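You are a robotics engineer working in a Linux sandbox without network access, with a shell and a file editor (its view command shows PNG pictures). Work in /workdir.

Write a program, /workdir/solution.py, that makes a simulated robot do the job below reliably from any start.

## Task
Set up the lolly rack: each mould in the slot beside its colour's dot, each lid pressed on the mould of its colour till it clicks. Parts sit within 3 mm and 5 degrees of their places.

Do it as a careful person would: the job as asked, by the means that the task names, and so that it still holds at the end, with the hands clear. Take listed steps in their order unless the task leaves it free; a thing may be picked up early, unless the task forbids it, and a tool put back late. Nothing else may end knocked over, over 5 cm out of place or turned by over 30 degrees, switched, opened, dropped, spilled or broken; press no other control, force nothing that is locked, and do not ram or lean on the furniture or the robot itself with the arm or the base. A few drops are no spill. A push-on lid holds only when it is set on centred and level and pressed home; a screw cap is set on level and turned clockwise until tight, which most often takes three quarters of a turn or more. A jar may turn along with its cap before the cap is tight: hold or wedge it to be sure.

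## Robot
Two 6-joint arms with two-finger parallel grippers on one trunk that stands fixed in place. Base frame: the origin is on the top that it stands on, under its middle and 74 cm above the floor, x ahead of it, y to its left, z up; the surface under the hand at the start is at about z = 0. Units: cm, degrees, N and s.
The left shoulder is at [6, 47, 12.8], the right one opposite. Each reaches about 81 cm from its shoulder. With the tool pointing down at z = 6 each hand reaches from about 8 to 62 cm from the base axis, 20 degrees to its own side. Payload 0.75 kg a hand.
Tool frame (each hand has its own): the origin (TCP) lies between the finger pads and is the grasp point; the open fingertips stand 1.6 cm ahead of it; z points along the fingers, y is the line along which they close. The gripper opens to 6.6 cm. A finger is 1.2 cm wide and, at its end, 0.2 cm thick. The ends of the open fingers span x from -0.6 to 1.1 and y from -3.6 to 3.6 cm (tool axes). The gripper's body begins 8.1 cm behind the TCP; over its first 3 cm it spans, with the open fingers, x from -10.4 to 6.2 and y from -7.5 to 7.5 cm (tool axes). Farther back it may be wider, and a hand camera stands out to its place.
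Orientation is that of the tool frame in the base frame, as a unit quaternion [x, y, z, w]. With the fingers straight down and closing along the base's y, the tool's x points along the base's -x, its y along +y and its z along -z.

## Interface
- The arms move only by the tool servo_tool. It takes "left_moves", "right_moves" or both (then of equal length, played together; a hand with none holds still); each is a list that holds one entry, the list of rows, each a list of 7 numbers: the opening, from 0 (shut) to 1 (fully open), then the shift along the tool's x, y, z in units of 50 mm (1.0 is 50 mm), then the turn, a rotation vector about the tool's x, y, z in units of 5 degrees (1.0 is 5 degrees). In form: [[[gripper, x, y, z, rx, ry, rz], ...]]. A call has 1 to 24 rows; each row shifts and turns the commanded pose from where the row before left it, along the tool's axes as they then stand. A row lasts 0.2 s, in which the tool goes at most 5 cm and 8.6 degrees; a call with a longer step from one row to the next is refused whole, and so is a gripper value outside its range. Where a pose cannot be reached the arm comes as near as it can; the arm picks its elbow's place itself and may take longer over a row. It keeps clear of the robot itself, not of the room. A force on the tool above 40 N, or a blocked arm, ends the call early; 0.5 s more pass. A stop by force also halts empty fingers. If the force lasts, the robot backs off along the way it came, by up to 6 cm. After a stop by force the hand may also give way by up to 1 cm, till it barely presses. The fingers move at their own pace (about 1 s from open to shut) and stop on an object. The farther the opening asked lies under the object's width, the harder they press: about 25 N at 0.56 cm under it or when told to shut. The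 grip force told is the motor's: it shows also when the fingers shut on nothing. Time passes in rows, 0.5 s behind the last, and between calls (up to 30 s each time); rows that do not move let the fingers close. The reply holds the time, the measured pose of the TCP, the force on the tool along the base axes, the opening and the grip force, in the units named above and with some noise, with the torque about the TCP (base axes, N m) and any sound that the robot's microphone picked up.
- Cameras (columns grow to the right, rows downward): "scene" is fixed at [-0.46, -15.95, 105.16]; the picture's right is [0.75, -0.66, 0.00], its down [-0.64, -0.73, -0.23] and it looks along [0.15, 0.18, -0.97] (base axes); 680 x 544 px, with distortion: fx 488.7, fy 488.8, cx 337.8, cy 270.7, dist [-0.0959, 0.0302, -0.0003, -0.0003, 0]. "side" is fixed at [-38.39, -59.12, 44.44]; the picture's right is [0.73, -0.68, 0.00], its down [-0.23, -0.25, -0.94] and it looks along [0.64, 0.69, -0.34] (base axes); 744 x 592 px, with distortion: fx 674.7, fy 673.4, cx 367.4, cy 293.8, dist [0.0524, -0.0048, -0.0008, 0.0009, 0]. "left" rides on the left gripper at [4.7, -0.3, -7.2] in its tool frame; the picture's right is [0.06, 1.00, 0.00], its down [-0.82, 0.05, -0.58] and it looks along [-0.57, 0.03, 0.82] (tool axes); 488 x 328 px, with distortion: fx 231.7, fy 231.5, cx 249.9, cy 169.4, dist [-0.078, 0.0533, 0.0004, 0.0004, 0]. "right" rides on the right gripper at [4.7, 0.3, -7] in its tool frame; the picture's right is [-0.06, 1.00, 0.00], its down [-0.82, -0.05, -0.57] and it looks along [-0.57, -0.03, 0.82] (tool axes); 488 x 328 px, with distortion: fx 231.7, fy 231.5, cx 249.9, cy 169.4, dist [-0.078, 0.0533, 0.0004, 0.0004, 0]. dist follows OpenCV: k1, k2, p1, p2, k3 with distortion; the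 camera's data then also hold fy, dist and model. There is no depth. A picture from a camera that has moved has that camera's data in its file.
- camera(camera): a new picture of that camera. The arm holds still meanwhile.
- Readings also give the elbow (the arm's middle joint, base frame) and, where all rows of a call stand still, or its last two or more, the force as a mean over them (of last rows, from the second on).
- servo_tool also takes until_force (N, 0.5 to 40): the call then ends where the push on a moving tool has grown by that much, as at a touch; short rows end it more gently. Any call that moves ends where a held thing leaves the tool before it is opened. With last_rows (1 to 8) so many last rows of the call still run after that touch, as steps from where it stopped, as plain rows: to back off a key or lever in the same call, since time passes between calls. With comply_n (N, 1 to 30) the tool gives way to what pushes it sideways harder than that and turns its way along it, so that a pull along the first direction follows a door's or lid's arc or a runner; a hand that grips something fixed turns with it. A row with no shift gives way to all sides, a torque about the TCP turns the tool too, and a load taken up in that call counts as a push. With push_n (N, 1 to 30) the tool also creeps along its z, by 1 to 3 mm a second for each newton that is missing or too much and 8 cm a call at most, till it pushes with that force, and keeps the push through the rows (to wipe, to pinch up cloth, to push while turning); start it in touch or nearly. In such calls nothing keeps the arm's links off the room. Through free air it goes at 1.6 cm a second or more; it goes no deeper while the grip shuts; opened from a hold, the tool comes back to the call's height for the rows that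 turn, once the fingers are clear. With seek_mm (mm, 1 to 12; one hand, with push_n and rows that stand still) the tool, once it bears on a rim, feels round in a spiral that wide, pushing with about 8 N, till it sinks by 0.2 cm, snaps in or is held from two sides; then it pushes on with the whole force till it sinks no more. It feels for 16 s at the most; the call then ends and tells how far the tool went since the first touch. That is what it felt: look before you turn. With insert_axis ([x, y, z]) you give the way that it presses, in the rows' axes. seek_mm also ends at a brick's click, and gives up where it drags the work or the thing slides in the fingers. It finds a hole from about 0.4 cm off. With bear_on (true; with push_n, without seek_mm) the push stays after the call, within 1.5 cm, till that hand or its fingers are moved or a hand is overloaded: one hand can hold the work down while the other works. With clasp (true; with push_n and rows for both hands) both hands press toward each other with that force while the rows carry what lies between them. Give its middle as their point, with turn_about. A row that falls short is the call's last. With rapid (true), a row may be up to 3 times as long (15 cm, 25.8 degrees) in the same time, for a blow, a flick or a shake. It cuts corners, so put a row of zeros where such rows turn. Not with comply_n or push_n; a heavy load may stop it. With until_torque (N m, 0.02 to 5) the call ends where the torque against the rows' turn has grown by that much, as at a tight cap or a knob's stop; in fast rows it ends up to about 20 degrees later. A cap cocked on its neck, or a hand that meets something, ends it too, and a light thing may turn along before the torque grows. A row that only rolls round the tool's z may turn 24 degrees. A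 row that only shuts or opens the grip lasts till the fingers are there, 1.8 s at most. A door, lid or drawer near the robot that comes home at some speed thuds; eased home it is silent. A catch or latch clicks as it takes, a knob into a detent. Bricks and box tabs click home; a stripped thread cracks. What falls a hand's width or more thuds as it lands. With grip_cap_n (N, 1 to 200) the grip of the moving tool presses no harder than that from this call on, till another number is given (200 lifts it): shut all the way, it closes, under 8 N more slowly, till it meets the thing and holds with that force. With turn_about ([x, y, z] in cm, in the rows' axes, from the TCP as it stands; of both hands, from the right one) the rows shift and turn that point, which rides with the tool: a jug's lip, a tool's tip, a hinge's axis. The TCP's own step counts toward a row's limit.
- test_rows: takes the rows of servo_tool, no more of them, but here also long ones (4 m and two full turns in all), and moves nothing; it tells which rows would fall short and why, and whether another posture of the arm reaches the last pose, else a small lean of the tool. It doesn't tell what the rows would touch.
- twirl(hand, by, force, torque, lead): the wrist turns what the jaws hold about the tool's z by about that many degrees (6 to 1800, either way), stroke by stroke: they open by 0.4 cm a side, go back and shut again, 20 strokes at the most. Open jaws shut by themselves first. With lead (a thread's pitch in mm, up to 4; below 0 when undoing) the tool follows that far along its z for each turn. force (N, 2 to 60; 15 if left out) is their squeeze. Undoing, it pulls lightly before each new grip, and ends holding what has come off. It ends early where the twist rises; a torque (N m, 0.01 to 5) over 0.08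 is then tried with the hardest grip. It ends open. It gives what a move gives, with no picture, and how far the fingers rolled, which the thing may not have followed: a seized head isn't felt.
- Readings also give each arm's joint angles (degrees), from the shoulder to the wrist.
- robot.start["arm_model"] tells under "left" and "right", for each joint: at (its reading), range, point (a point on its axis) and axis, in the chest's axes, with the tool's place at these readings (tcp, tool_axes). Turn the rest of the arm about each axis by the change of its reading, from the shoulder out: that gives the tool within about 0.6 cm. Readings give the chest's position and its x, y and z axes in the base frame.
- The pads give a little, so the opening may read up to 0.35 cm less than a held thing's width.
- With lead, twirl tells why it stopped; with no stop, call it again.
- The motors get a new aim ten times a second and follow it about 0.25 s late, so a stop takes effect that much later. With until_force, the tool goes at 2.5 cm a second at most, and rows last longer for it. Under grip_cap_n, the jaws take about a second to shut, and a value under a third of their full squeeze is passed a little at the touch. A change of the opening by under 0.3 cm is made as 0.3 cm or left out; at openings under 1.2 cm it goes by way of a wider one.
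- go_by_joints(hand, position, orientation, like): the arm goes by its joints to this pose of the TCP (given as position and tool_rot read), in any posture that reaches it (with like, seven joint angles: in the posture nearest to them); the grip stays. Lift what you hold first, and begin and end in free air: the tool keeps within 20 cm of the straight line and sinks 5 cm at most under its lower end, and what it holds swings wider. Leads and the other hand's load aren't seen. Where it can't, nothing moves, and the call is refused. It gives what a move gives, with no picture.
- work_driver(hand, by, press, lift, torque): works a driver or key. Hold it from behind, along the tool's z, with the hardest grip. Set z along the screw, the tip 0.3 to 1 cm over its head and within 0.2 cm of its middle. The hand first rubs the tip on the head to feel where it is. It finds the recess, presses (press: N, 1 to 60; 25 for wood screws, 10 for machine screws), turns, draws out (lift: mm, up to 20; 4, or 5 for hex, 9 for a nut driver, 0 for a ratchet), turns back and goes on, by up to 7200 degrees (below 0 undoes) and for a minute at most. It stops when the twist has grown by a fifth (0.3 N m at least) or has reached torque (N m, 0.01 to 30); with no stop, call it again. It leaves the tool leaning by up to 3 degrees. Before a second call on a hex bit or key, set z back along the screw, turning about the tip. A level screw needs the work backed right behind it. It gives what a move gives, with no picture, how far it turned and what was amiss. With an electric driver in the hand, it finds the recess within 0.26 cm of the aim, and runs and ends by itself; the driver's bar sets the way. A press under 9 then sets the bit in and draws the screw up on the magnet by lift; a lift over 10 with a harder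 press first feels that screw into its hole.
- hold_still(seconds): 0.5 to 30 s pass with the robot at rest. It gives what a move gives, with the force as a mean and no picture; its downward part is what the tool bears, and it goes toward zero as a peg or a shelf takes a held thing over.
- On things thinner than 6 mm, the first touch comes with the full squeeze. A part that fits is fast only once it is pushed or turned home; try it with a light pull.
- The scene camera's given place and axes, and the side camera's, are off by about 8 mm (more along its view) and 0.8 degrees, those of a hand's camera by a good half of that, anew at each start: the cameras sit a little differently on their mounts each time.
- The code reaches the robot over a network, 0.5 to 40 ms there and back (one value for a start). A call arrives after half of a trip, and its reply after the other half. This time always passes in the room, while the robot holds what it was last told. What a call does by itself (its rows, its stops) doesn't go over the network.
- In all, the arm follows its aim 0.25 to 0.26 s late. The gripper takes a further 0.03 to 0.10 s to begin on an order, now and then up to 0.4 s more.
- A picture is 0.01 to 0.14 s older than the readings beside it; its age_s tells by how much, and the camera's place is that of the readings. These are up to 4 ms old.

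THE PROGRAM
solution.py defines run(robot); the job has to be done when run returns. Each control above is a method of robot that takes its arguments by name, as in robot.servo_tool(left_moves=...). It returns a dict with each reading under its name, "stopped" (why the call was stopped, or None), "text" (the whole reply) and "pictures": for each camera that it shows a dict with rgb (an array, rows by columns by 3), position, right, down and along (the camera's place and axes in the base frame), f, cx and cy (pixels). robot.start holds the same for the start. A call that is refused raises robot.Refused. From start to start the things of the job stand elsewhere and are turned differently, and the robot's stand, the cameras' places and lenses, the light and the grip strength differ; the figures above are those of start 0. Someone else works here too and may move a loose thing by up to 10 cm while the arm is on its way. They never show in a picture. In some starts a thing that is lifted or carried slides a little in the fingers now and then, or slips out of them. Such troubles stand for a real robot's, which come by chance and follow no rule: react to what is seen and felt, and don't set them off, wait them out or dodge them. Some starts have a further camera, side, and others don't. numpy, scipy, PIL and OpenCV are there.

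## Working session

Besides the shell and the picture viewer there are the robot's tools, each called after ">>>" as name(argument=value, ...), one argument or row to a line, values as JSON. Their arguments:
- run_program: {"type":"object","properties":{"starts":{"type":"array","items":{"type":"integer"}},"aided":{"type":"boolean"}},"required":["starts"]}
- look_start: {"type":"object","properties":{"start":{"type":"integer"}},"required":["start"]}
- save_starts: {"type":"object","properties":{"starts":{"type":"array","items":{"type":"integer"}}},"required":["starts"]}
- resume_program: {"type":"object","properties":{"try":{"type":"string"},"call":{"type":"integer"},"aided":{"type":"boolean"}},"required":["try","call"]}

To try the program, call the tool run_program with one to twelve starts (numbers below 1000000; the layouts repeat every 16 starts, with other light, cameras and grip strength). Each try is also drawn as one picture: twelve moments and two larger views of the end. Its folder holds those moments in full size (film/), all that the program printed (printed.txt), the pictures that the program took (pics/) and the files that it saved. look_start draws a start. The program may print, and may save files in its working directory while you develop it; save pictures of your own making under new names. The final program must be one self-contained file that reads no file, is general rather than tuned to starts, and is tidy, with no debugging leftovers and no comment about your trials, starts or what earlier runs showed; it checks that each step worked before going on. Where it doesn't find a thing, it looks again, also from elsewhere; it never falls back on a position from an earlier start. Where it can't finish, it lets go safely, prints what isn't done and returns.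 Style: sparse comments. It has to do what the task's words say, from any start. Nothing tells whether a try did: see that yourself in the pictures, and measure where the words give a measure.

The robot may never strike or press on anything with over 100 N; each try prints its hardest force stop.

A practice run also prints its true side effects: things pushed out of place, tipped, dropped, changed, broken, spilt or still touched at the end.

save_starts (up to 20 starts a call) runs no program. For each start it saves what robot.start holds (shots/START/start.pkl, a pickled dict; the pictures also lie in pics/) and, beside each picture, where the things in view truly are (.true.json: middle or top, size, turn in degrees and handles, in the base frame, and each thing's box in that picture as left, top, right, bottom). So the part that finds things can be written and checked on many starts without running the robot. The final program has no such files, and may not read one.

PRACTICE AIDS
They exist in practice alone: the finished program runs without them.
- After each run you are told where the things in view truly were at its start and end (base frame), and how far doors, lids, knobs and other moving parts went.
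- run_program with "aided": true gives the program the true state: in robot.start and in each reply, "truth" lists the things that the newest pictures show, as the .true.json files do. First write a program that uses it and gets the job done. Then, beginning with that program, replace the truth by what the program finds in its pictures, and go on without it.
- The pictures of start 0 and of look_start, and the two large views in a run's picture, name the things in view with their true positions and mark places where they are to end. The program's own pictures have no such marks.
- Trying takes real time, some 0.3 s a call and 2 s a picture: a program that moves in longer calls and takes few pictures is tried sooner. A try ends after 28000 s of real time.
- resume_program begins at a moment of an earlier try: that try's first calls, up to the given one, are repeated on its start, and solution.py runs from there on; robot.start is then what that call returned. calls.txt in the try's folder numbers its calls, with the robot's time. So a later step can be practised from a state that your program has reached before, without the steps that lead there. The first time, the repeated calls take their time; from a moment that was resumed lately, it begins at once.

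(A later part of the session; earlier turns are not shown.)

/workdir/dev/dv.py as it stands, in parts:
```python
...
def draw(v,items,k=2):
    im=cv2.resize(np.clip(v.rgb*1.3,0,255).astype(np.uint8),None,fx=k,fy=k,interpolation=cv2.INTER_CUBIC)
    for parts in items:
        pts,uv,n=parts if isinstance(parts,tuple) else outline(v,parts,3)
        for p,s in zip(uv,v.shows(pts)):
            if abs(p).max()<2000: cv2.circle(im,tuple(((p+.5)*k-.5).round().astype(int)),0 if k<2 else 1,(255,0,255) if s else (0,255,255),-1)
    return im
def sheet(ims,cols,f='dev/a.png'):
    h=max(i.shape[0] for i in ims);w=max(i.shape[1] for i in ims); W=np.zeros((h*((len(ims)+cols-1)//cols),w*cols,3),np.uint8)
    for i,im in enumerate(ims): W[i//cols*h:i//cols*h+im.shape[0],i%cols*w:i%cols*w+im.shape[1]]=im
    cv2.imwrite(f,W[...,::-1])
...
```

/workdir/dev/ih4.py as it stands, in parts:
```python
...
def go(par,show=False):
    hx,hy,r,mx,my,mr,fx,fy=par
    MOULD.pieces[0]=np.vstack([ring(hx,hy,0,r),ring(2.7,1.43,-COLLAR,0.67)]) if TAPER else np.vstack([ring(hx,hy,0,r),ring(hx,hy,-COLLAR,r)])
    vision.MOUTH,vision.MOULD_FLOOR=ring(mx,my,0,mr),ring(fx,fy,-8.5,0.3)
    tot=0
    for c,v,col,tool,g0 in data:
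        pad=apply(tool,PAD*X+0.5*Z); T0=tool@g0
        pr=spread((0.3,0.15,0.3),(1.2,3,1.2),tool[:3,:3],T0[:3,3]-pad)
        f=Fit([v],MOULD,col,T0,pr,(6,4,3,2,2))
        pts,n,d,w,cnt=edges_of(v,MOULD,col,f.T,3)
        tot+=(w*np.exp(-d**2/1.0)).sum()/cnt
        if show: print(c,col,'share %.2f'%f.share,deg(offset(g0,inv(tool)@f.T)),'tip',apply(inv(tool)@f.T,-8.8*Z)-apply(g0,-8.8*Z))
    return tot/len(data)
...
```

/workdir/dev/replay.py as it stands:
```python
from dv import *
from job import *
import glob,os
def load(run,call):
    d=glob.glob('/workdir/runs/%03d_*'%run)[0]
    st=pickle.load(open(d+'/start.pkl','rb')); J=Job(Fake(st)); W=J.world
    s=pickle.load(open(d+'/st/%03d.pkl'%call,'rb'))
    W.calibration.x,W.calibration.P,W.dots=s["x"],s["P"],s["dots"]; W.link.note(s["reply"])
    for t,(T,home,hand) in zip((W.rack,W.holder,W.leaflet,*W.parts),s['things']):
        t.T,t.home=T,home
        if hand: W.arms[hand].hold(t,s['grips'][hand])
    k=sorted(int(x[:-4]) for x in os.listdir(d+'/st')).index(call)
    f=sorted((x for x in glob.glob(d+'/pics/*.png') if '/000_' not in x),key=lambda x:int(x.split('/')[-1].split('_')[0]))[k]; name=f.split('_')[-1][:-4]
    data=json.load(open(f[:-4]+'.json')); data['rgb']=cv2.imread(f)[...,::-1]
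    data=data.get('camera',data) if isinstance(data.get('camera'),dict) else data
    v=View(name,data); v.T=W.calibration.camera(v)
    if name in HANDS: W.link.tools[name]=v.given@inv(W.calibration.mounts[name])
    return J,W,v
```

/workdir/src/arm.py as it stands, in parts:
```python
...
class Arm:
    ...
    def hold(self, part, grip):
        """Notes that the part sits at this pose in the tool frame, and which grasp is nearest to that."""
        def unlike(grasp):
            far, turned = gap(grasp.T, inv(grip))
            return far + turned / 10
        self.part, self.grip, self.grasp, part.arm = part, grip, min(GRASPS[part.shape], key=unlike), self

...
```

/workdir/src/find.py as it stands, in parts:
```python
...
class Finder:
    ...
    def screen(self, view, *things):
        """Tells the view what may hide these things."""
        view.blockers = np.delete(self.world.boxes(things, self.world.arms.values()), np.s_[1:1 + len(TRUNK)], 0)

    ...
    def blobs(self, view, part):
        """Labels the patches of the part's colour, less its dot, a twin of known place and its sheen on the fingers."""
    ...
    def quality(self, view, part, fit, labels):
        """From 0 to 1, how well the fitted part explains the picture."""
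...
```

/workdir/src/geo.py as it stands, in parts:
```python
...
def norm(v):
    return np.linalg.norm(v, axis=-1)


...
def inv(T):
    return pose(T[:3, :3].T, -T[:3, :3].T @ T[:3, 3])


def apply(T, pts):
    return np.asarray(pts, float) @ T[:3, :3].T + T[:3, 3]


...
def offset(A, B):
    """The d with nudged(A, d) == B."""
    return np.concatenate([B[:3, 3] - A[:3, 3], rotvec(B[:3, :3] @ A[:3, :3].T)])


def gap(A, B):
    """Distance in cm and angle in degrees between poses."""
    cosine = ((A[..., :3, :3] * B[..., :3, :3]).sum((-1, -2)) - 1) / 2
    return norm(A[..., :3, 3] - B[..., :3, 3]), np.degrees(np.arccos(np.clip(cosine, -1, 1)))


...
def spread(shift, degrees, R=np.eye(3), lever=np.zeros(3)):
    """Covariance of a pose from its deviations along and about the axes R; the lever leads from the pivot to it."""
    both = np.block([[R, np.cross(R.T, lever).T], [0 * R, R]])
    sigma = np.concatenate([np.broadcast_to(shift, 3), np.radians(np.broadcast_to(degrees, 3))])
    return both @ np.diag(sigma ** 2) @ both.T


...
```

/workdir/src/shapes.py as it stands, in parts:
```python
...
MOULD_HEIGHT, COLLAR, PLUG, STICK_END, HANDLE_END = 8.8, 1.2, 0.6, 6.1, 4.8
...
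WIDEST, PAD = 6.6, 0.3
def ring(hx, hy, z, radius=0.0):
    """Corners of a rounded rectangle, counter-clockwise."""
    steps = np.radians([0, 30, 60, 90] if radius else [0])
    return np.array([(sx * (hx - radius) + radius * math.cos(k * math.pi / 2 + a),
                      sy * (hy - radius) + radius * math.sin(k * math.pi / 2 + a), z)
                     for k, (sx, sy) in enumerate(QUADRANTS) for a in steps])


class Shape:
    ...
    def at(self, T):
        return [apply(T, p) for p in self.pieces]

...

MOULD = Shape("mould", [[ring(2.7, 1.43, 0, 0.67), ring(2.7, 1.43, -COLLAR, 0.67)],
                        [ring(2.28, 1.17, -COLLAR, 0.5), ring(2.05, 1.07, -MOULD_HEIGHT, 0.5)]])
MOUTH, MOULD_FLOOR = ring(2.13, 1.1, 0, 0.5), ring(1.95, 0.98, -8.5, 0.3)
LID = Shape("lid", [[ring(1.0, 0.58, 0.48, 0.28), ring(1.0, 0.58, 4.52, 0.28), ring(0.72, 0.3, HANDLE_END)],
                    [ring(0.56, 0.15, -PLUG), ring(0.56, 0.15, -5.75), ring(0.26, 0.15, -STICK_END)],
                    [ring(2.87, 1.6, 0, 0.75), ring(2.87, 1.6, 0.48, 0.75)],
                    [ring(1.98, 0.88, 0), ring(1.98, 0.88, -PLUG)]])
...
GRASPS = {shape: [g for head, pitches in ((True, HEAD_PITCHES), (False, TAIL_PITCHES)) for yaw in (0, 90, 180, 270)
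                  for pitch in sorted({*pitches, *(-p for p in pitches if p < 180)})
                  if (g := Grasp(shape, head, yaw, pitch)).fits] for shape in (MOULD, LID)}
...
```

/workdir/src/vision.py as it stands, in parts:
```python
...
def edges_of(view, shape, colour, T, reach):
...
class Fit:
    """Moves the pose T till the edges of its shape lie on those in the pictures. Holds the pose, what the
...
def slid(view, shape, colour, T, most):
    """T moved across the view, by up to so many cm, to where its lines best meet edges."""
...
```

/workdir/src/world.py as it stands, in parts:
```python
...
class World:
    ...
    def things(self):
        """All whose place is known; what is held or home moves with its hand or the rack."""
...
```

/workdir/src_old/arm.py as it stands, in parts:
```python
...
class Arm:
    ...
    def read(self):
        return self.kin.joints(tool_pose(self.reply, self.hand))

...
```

```bash
cd /workdir/dev; grep -E "see .* mould|locate .* mould" ../runs/012_start3/printed.txt | cut -c1-110 | head -40; cat > ih5.py <<'E'
from replay import *
import vision,shapes,re
def deg(d): return np.r_[d[:3],np.degrees(d[3:])]
data=[]
for l in open('/workdir/runs/012_start3/printed.txt'):
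    m=re.match(r'\[(\d+) \d+s\]\s+(see|locate) (\w+) mould q (\S+)',l)
    if m and float(m[4])>0.6 and int(m[1])<130:
        J,W,v=load(12,int(m[1])); p=W.moulds[m[3]]; W.things(); J.finder.screen(v,p); data.append((int(m[1]),v,m[3],p.T,v.blockers))
def go(top,bot,show=False):
    MOULD.pieces[0]=np.vstack([ring(*top[:2],0,top[2]),ring(*bot[:2],-COLLAR,bot[2])])
    vision.MOUTH,vision.MOULD_FLOOR=ring(2.1,1.05,0,.43),ring(2.0,.95,-8.5,0.3)
    tot=0
    for c,v,col,T0,bl in data:
        T0=slid(v,MOULD,col,T0,1.0)
        f=Fit([v],MOULD,col,T0,spread(0.6,3),(8,6,4,3,2,2))
        pts,n,d,w,cnt=edges_of(v,MOULD,col,f.T,3)
        tot+=(w*np.exp(-d**2/1.0)).sum()/cnt
        if show: print(c,col,'share %.2f'%f.share,f.T[:3,3],f.T[:3,2],'dist %.0f'%norm(v.eye-f.T[:3,3]))
    return tot/len(data)
for top,bot in (((2.7,1.43,.67),(2.7,1.43,.67)),((2.7,1.35,.73),(2.7,1.43,.67)),((2.7,1.35,.73),(2.7,1.35,.73)),((2.7,1.38,.73),(2.7,1.38,.73)),((2.7,1.35,.73),(2.6,1.3,.7))):
    print(top,bot,go(top,bot))
go((2.7,1.35,.73),(2.7,1.35,.73),True)
E
python3 ih5.py
```

```text
[37 82s]    locate blue mould q 0.98 (array([19.34, 34.46,  4.38]), 0) 0.4 true [20.2, 34.2, 4.4] yaw 100.0 ti
[37 82s]    see green mould q 0.94 [-0.27  0.2  -0.1   0.6  -0.06 -0.29] 
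[37 82s]    see yellow mould q 0.96 [-0.38  0.27 -0.09  0.44  0.05  1.66] 
[37 82s]    see red mould q 0.85 [-0.22  0.15 -0.08 -0.15  1.33 -0.58] 
[40 84s]    see blue mould q 0.93 [ 0.05 -0.04 -0.1  -0.95 -0.29 -0.08] 
[40 84s]    see green mould q 0.93 [ 0.06 -0.03 -0.03  0.1  -0.14 -0.29] 
[40 84s]    see yellow mould q 0.00 [ 0.1  -0.02 -0.01 -0.02  0.71 -0.83] 
[40 84s]    see red mould q 0.98 [-0.    0.01  0.05  0.62 -0.13  0.21] 
[45 90s]    see blue mould q 0.95 [0.02 0.02 0.06 1.17 0.01 0.03] 
[48 92s]    see blue mould q 0.95 [-0.03  0.02 -0.01  0.02  0.07  0.21] 
[50 93s]    see blue mould q 0.94 [ 0.01 -0.01 -0.03 -0.08  0.01 -0.17] 
[81 138s]    see blue mould q 0.72 [-0.01 -0.01 -0.04 -0.89  0.19  0.48] true [25.9, 1.0, 5.0] yaw 77.0 tilt 0
[86 151s]    locate green mould q 0.94 (array([21.57, 25.61,  4.27]), 0) 0.33 true [22.5, 25.4, 4.4] yaw -98.0
[86 151s]    see yellow mould q 0.81 [-0.27  0.14  0.07  0.57  0.72  1.4 ] 
[86 151s]    see red mould q 0.00 [0. 0. 0. 0. 0. 0.] 
[89 153s]    see green mould q 0.79 [ 0.03 -0.07  0.12  0.01 -0.42  0.28] 
[89 153s]    see yellow mould q 0.97 [ 0.05 -0.12 -0.04  0.4   0.04 -0.81] 
[89 153s]    see red mould q 0.00 [0. 0. 0. 0. 0. 0.] 
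[91 155s]    see green mould q 0.86 [-0.01  0.03 -0.03  0.11  0.76  0.08] 
[93 156s]    see green mould q 0.87 [-0.01 -0.01 -0.02  0.04  0.04 -0.08] 
[113 180s]    see green mould q 0.69 [-0.03 -0.01 -0.01 -0.71 -0.23 -0.41] true [27.9, 9.7, 5.0] yaw -104.0 ti
[118 190s]    locate yellow mould q 0.97 (array([30.16, 24.33,  4.4 ]), 1) 0.19 true [31.1, 24.1, 4.4] yaw -26
[118 190s]    see red mould q 0.91 [ 0.01  0.05  0.   -0.19 -0.16 -0.98] 
[121 192s]    see yellow mould q 0.94 [ 0.17  0.01  0.02  0.55  0.02 -0.02] 
[121 192s]    see red mould q 0.00 [0. 0. 0. 0. 0. 0.] 
[123 194s]    see yellow mould q 0.94 [-0.09  0.01 -0.07 -0.29 -0.03  0.02] 
[126 197s]    see yellow mould q 0.89 [ 0.01  0.    0.   -0.6   0.26 -0.  ] 
[266 404s]    locate red mould q 0.41 (array([27.4 , 36.12,  4.34]), 0) 0.0 true [28.3, 36.0, 4.4] yaw -100.0 
[268 407s]    locate red mould q 0.00 (array([27.4 , 36.12,  4.34]), 0) 0.0 true [28.3, 36.0, 4.4] yaw -100.0 
[270 411s]    locate red mould q 0.00 (array([27.4 , 36.12,  4.34]), 0) 0.0 true [28.3, 36.0, 4.4] yaw -100.0 
[275 419s]    locate red mould q 0.00 (array([27.39, 36.13,  4.34]), 0) 0.0 true [28.3, 36.0, 4.4] yaw -100.0 
[277 421s]    locate red mould q 0.00 (array([27.39, 36.13,  4.34]), 0) 0.0 true [28.3, 36.0, 4.4] yaw -100.0 
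[279 425s]    locate red mould q 0.00 (array([27.39, 36.13,  4.34]), 0) 0.0 true [28.3, 36.0, 4.4] yaw -100.0 
[284 434s]    locate red mould q 0.00 False False true [28.3, 36.0, 4.4] yaw -100.0 tilt 0
[286 435s]    locate red mould q 0.95 (array([27.21, 35.36,  4.38]), 3) False true [28.3, 36.0, 4.4] yaw -100.
[289 441s]    locate red mould q 0.00 (array([27.21, 35.36,  4.38]), 3) 0.0 true [28.3, 36.0, 4.4] yaw -100.0 
[291 444s]    locate red mould q 0.00 (array([27.21, 35.36,  4.38]), 3) 0.0 true [28.3, 36.0, 4.4] yaw -100.0 
[293 448s]    locate red mould q 0.00 (array([27.21, 35.36,  4.38]), 3) 0.0 true [28.3, 36.0, 4.4] yaw -100.0 
[298 456s]    locate red mould q 0.00 (array([27.38, 36.07,  4.37]), 1) 0.0 true [28.3, 36.0, 4.4] yaw -100.0 
[300 458s]    locate red mould q 0.00 (array([27.38, 36.07,  4.37]), 1) 0.0 true [28.3, 36.0, 4.4] yaw -100.0 
(2.7, 1.43, 0.67) (2.7, 1.43, 0.67) 0.7251377974538274
(2.7, 1.35, 0.73) (2.7, 1.43, 0.67) 0.7112062867503195
(2.7, 1.35, 0.73) (2.7, 1.35, 0.73) 0.7246776479424119
(2.7, 1.38, 0.73) (2.7, 1.38, 0.73) 0.7723230216846713
(2.7, 1.35, 0.73) (2.6, 1.3, 0.7) 0.7213067506165686
37 blue share 0.97 [19.32 34.63  9.19] [ 0.01 -0.    1.  ] dist 16
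37 green share 0.94 [21.48 26.02  9.11] [ 0.   -0.02  1.  ] dist 22
37 yellow share 0.96 [30.03 24.47  8.83] [-0.01 -0.    1.  ] dist 26
37 red share 0.89 [27.21 36.26  8.92] [ 0.01 -0.01  1.  ] dist 18
40 blue share 0.91 [19.36 34.57  9.24] [ 0. -0.  1.] dist 15
40 green share 0.90 [21.55 25.92  9.07] [ 0.   -0.01  1.  ] dist 19
40 red share 0.94 [27.14 36.22  9.1 ] [-0.01 -0.01  1.  ] dist 17
45 blue share 0.92 [19.38 34.55  9.08] [ 0.01 -0.    1.  ] dist 11
48 blue share 0.86 [19.36 34.56  9.07] [ 0.01 -0.    1.  ] dist 10
50 blue share 0.73 [19.37 34.53  8.97] [ 0.01 -0.01  1.  ] dist 8
81 blue share 0.96 [25.25  1.38 10.07] [-0.02 -0.08  1.  ] dist 13
86 green share 0.95 [21.61 25.81  9.1 ] [ 0.01 -0.    1.  ] dist 16
86 yellow share 0.90 [30.04 24.54  9.05] [0.   0.01 1.  ] dist 19
89 green share 0.92 [21.61 25.68  9.27] [ 0. -0.  1.] dist 14
89 yellow share 0.95 [29.95 24.46  9.28] [ 0.02 -0.01  1.  ] dist 17
91 green share 0.87 [21.59 25.69  9.1 ] [ 0. -0.  1.] dist 11
93 green share 0.78 [21.57 25.67  9.03] [ 0. -0.  1.] dist 8
113 green share 1.00 [27.14 10.14 10.05] [-0.03 -0.08  1.  ] dist 13
118 yellow share 0.96 [30.03 24.4   9.2 ] [0. 0. 1.] dist 16
118 red share 0.95 [27.35 36.05  8.93] [ 0.01 -0.    1.  ] dist 18
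121 yellow share 0.93 [30.24 24.36  9.28] [ 0.01 -0.    1.  ] dist 15
123 yellow share 0.90 [30.15 24.37  9.09] [ 0.01 -0.    1.  ] dist 10
126 yellow share 0.66 [30.2  24.38  8.98] [ 0.01 -0.    1.  ] dist 8
```

```bash
cd /workdir/dev; cat > ih6.py <<'E'
from replay import *
import vision,shapes,re
def deg(d): return np.r_[d[:3],np.degrees(d[3:])]
data=[];held=[]
for l in open('/workdir/runs/012_start3/printed.txt'):
    m=re.match(r'\[(\d+) \d+s\]\s+(see|locate) (\w+) mould q (\S+)',l)
    if m and float(m[4])>0.6 and int(m[1])<130:
        J,W,v=load(12,int(m[1])); p=W.moulds[m[3]]; W.things(); J.finder.screen(v,p); data.append((int(m[1]),v,m[3],slid(v,MOULD,m[3],p.T,1.0)))
for c in (53,55,60,73,96,98,105,129,131,138,152):
    J,W,v=load(12,c); a=W.arms[v.name]; p=a.part; F=J.finder
    g0=inv([g for g in GRASPS[MOULD] if g.head and g.pitch==0 and not g.across and gap(inv(g.T),a.grip)[1]<40][0].T)
    a.hold(p,g0); F.screen(v,p); held.append((c,v,p.colour,a.T,g0))
def go(par,show=False):
    hx,hy,r,mx,my,mr,fx,fy,bx,by,tx,ty=par
    MOULD.pieces[0]=np.vstack([ring(hx,hy,0,r),ring(hx,hy,-COLLAR,r)])
    MOULD.pieces[1]=np.vstack([ring(tx,ty,-COLLAR,.5),ring(bx,by,-8.8,.5)])
    vision.MOUTH,vision.MOULD_FLOOR=ring(mx,my,0,mr),ring(fx,fy,-8.5,0.3)
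    tot=0;zs=[]
    for c,v,col,T0 in data:
        f=Fit([v],MOULD,col,T0,spread(0.6,3),(6,3,2,2))
        pts,n,d,w,cnt=edges_of(v,MOULD,col,f.T,3)
        tot+=(w*np.exp(-d**2/1.0)).sum()/cnt; 
        if f.T[2,3]<9.5: zs.append(f.T[2,3]-8.8)
        if show: print(c,col,'share %.2f'%f.share,f.T[:3,3],f.T[:3,2],'dist %.0f'%norm(v.eye-f.T[:3,3]))
    for c,v,col,tool,g0 in held:
        pad=apply(tool,PAD*X+0.5*Z); T0=tool@g0
        pr=spread((0.3,0.15,0.3),(1.2,3,1.2),tool[:3,:3],T0[:3,3]-pad)
        f=Fit([v],MOULD,col,T0,pr,(6,4,3,2,2))
        pts,n,d,w,cnt=edges_of(v,MOULD,col,f.T,3)
        tot+=(w*np.exp(-d**2/1.0)).sum()/cnt*2
        if show: print(c,col,'share %.2f'%f.share,deg(offset(g0,inv(tool)@f.T)),'tip',apply(inv(tool)@f.T,-8.8*Z)-apply(g0,-8.8*Z))
    return tot/(len(data)+2*len(held))-np.mean(zs)**2
par=np.array([2.72,1.38,0.73,2.14,1.07,0.43,2.0,0.97,2.05,1.07,2.28,1.17]); best=go(par)
for st in (0.04,0.02,0.02):
      for i in range(len(par)):
        for sg in (1,-1):
            while True:
                p2=par.copy(); p2[i]+=sg*st*(2 if i in(2,5) else 1); b=go(p2)
                if b>best+3e-4: best,par=b,p2
                else: break
      print(st,par,best,flush=True)
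go(par,True)
E
time python3 ih6.py
```

```text
0.04 [2.72 1.38 0.65 2.14 1.07 0.43 2.   0.97 2.05 1.11 2.32 1.17] 0.6651823585393075
0.02 [2.7  1.38 0.65 2.14 1.09 0.51 2.   0.97 2.05 1.11 2.32 1.17] 0.6841124254317427
0.02 [2.7  1.38 0.65 2.14 1.09 0.51 2.   0.97 2.05 1.11 2.32 1.17] 0.6841124254317427
37 blue share 1.00 [19.34 34.5   8.92] [ 0.01 -0.    1.  ] dist 17
37 green share 0.94 [21.54 25.77  8.87] [ 0.   -0.01  1.  ] dist 22
37 yellow share 0.96 [30.12 24.36  8.73] [-0. -0.  1.] dist 26
37 red share 0.92 [27.32 36.2   8.75] [ 0.01 -0.01  1.  ] dist 19
40 blue share 0.99 [19.39 34.46  8.92] [ 0.01 -0.01  1.  ] dist 15
40 green share 0.94 [21.6  25.71  8.84] [ 0.   -0.01  1.  ] dist 20
40 red share 0.97 [27.3  36.19  8.85] [ 0.   -0.01  1.  ] dist 17
45 blue share 1.00 [19.41 34.45  8.86] [ 0.01 -0.01  1.  ] dist 11
48 blue share 0.99 [19.39 34.46  8.85] [ 0.01 -0.01  1.  ] dist 11
50 blue share 0.97 [19.4  34.45  8.8 ] [ 0.01 -0.01  1.  ] dist 8
81 blue share 0.93 [25.24  1.27  9.76] [-0.01 -0.06  1.  ] dist 13
86 green share 0.99 [21.59 25.66  8.81] [ 0.01 -0.01  1.  ] dist 17
86 yellow share 0.96 [30.1  24.49  8.99] [0.01 0.01 1.  ] dist 19
89 green share 0.98 [21.61 25.58  8.96] [ 0.   -0.01  1.  ] dist 15
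89 yellow share 0.95 [30.13 24.34  8.97] [ 0.01 -0.01  1.  ] dist 17
91 green share 0.98 [21.59 25.59  8.88] [ 0.   -0.01  1.  ] dist 11
93 green share 0.91 [21.57 25.58  8.84] [ 0.   -0.01  1.  ] dist 8
113 green share 0.99 [27.13 10.04  9.74] [-0.02 -0.06  1.  ] dist 13
118 yellow share 0.98 [30.15 24.34  8.93] [ 0.01 -0.    1.  ] dist 17
118 red share 0.97 [27.38 36.16  8.75] [ 0.01 -0.    1.  ] dist 18
121 yellow share 0.98 [30.33 24.34  8.98] [ 0.01 -0.    1.  ] dist 15
123 yellow share 0.98 [30.24 24.34  8.87] [ 0.01 -0.    1.  ] dist 11
126 yellow share 0.81 [30.26 24.34  8.85] [ 0.01 -0.    1.  ] dist 8
53 blue share 0.65 [-0.09  0.08 -0.12  1.08 -0.01  0.63] tip [-0.09 -0.08 -0.12]
55 blue share 0.66 [-0.09  0.09 -0.1   1.16 -0.25  0.49] tip [-0.13 -0.09 -0.1 ]
60 blue share 0.58 [-0.11  0.07 -0.12  1.12 -0.21  0.6 ] tip [-0.14 -0.1  -0.12]
73 blue share 0.66 [-0.12  0.07 -0.14  1.08  0.43  0.28] tip [-0.05 -0.1  -0.14]
96 green share 0.69 [-0.1   0.02 -0.14 -0.2   0.07  0.07] tip [-0.09  0.05 -0.14]
98 green share 0.70 [-0.1   0.02 -0.15 -0.19  0.23 -0.05] tip [-0.06  0.04 -0.15]
105 green share 0.70 [-0.1   0.01 -0.15 -0.17  0.07 -0.09] tip [-0.08  0.04 -0.15]
129 yellow share 0.70 [ 0.07  0.03 -0.06  0.6   0.07 -0.17] tip [ 0.09 -0.06 -0.06]
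131 yellow share 0.69 [ 0.07  0.03 -0.06  0.57  0.03 -0.07] tip [ 0.08 -0.06 -0.06]
138 yellow share 0.68 [ 0.08  0.03 -0.07  0.57  0.04 -0.02] tip [ 0.08 -0.06 -0.07]
152 yellow share 0.68 [ 0.07  0.03 -0.06  0.54  0.04  0.02] tip [ 0.08 -0.05 -0.06]
real	0m44.832s
user	0m44.674s
sys	0m0.426s
```

```bash
cd /workdir/src; python3 - <<'E'
s=open('shapes.py').read()
s=s.replace('ring(2.7, 1.43, 0, 0.67), ring(2.7, 1.43, -COLLAR, 0.67)','ring(2.7, 1.38, 0, 0.65), ring(2.7, 1.38, -COLLAR, 0.65)').replace('ring(2.28, 1.17, -COLLAR, 0.5), ring(2.05, 1.07,','ring(2.3, 1.17, -COLLAR, 0.5), ring(2.05, 1.1,')
s=s.replace('ring(2.13, 1.1, 0, 0.5), ring(1.95, 0.98, -8.5, 0.3)','ring(2.14, 1.09, 0, 0.5), ring(2.0, 0.97, -8.5, 0.3)')
open('shapes.py','w').write(s)
E
cd ../dev; cat > ih7.py <<'E'
from replay import *
def deg(d): return np.r_[d[:3],np.degrees(d[3:])]
ims=[]
for c in (356,358,365,372,379,386,397,404,411,415,422,429,436):
    J,W,v=load(12,c); a=W.arms[v.name]; p=a.part; F=J.finder
    g0=inv([g for g in GRASPS[LID] if g.head and g.pitch==0 and not g.across and gap(inv(g.T),a.grip)[1]<40][0].T)
    a.hold(p,g0); F.screen(v,p); lab=F.blobs(v,p); tool=a.T; pad=apply(tool,PAD*X+0.5*Z); T0=tool@g0
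    pr=spread((0.3,0.15,0.3),(1.2,3,1.2),tool[:3,:3],T0[:3,3]-pad)
    f=Fit([v],LID,p.colour,T0,pr,(6,4,3,2,2))
    print(c,p,'q %.2f share %.2f'%(F.quality(v,p,f,lab),f.share),deg(offset(g0,inv(tool)@f.T)))
    if c in (356,365,415,436):
        T=f.T; im=draw(v,[LID.at(T)],3); ims.append(im[150:870,420:1050])
sheet(ims,2,'a.png')
E
python3 ih7.py
```

```text
356 blue lid q 0.95 share 0.97 [ 0.06  0.09  0.05  0.11  0.52 -0.26]
358 blue lid q 0.83 share 0.74 [ 0.05  0.08  0.05  0.41  0.91 -0.02]
365 blue lid q 0.87 share 0.81 [ 0.05  0.1   0.11 -0.06  1.83 -0.35]
372 blue lid q 0.87 share 0.81 [ 0.05  0.11  0.12 -0.12  1.78 -0.28]
379 blue lid q 0.87 share 0.81 [0.06 0.1  0.05 0.16 0.78 0.02]
386 blue lid q 0.86 share 0.80 [ 0.06  0.11  0.1   0.01  1.71 -0.1 ]
397 blue lid q 0.89 share 0.85 [0.07 0.11 0.04 0.04 0.59 0.02]
404 blue lid q 0.85 share 0.79 [0.08 0.11 0.07 0.02 1.37 0.02]
411 blue lid q 0.89 share 0.87 [ 0.09  0.12  0.05  0.06  1.01 -0.08]
415 blue lid q 0.85 share 0.89 [0.02 0.13 0.05 0.22 0.15 0.09]
422 blue lid q 0.83 share 0.82 [ 0.05  0.13  0.08 -0.04  1.01 -0.  ]
429 blue lid q 0.85 share 0.87 [0.02 0.12 0.07 0.09 0.31 0.19]
436 blue lid q 0.87 share 0.90 [0.05 0.12 0.07 0.05 0.96 0.27]
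```

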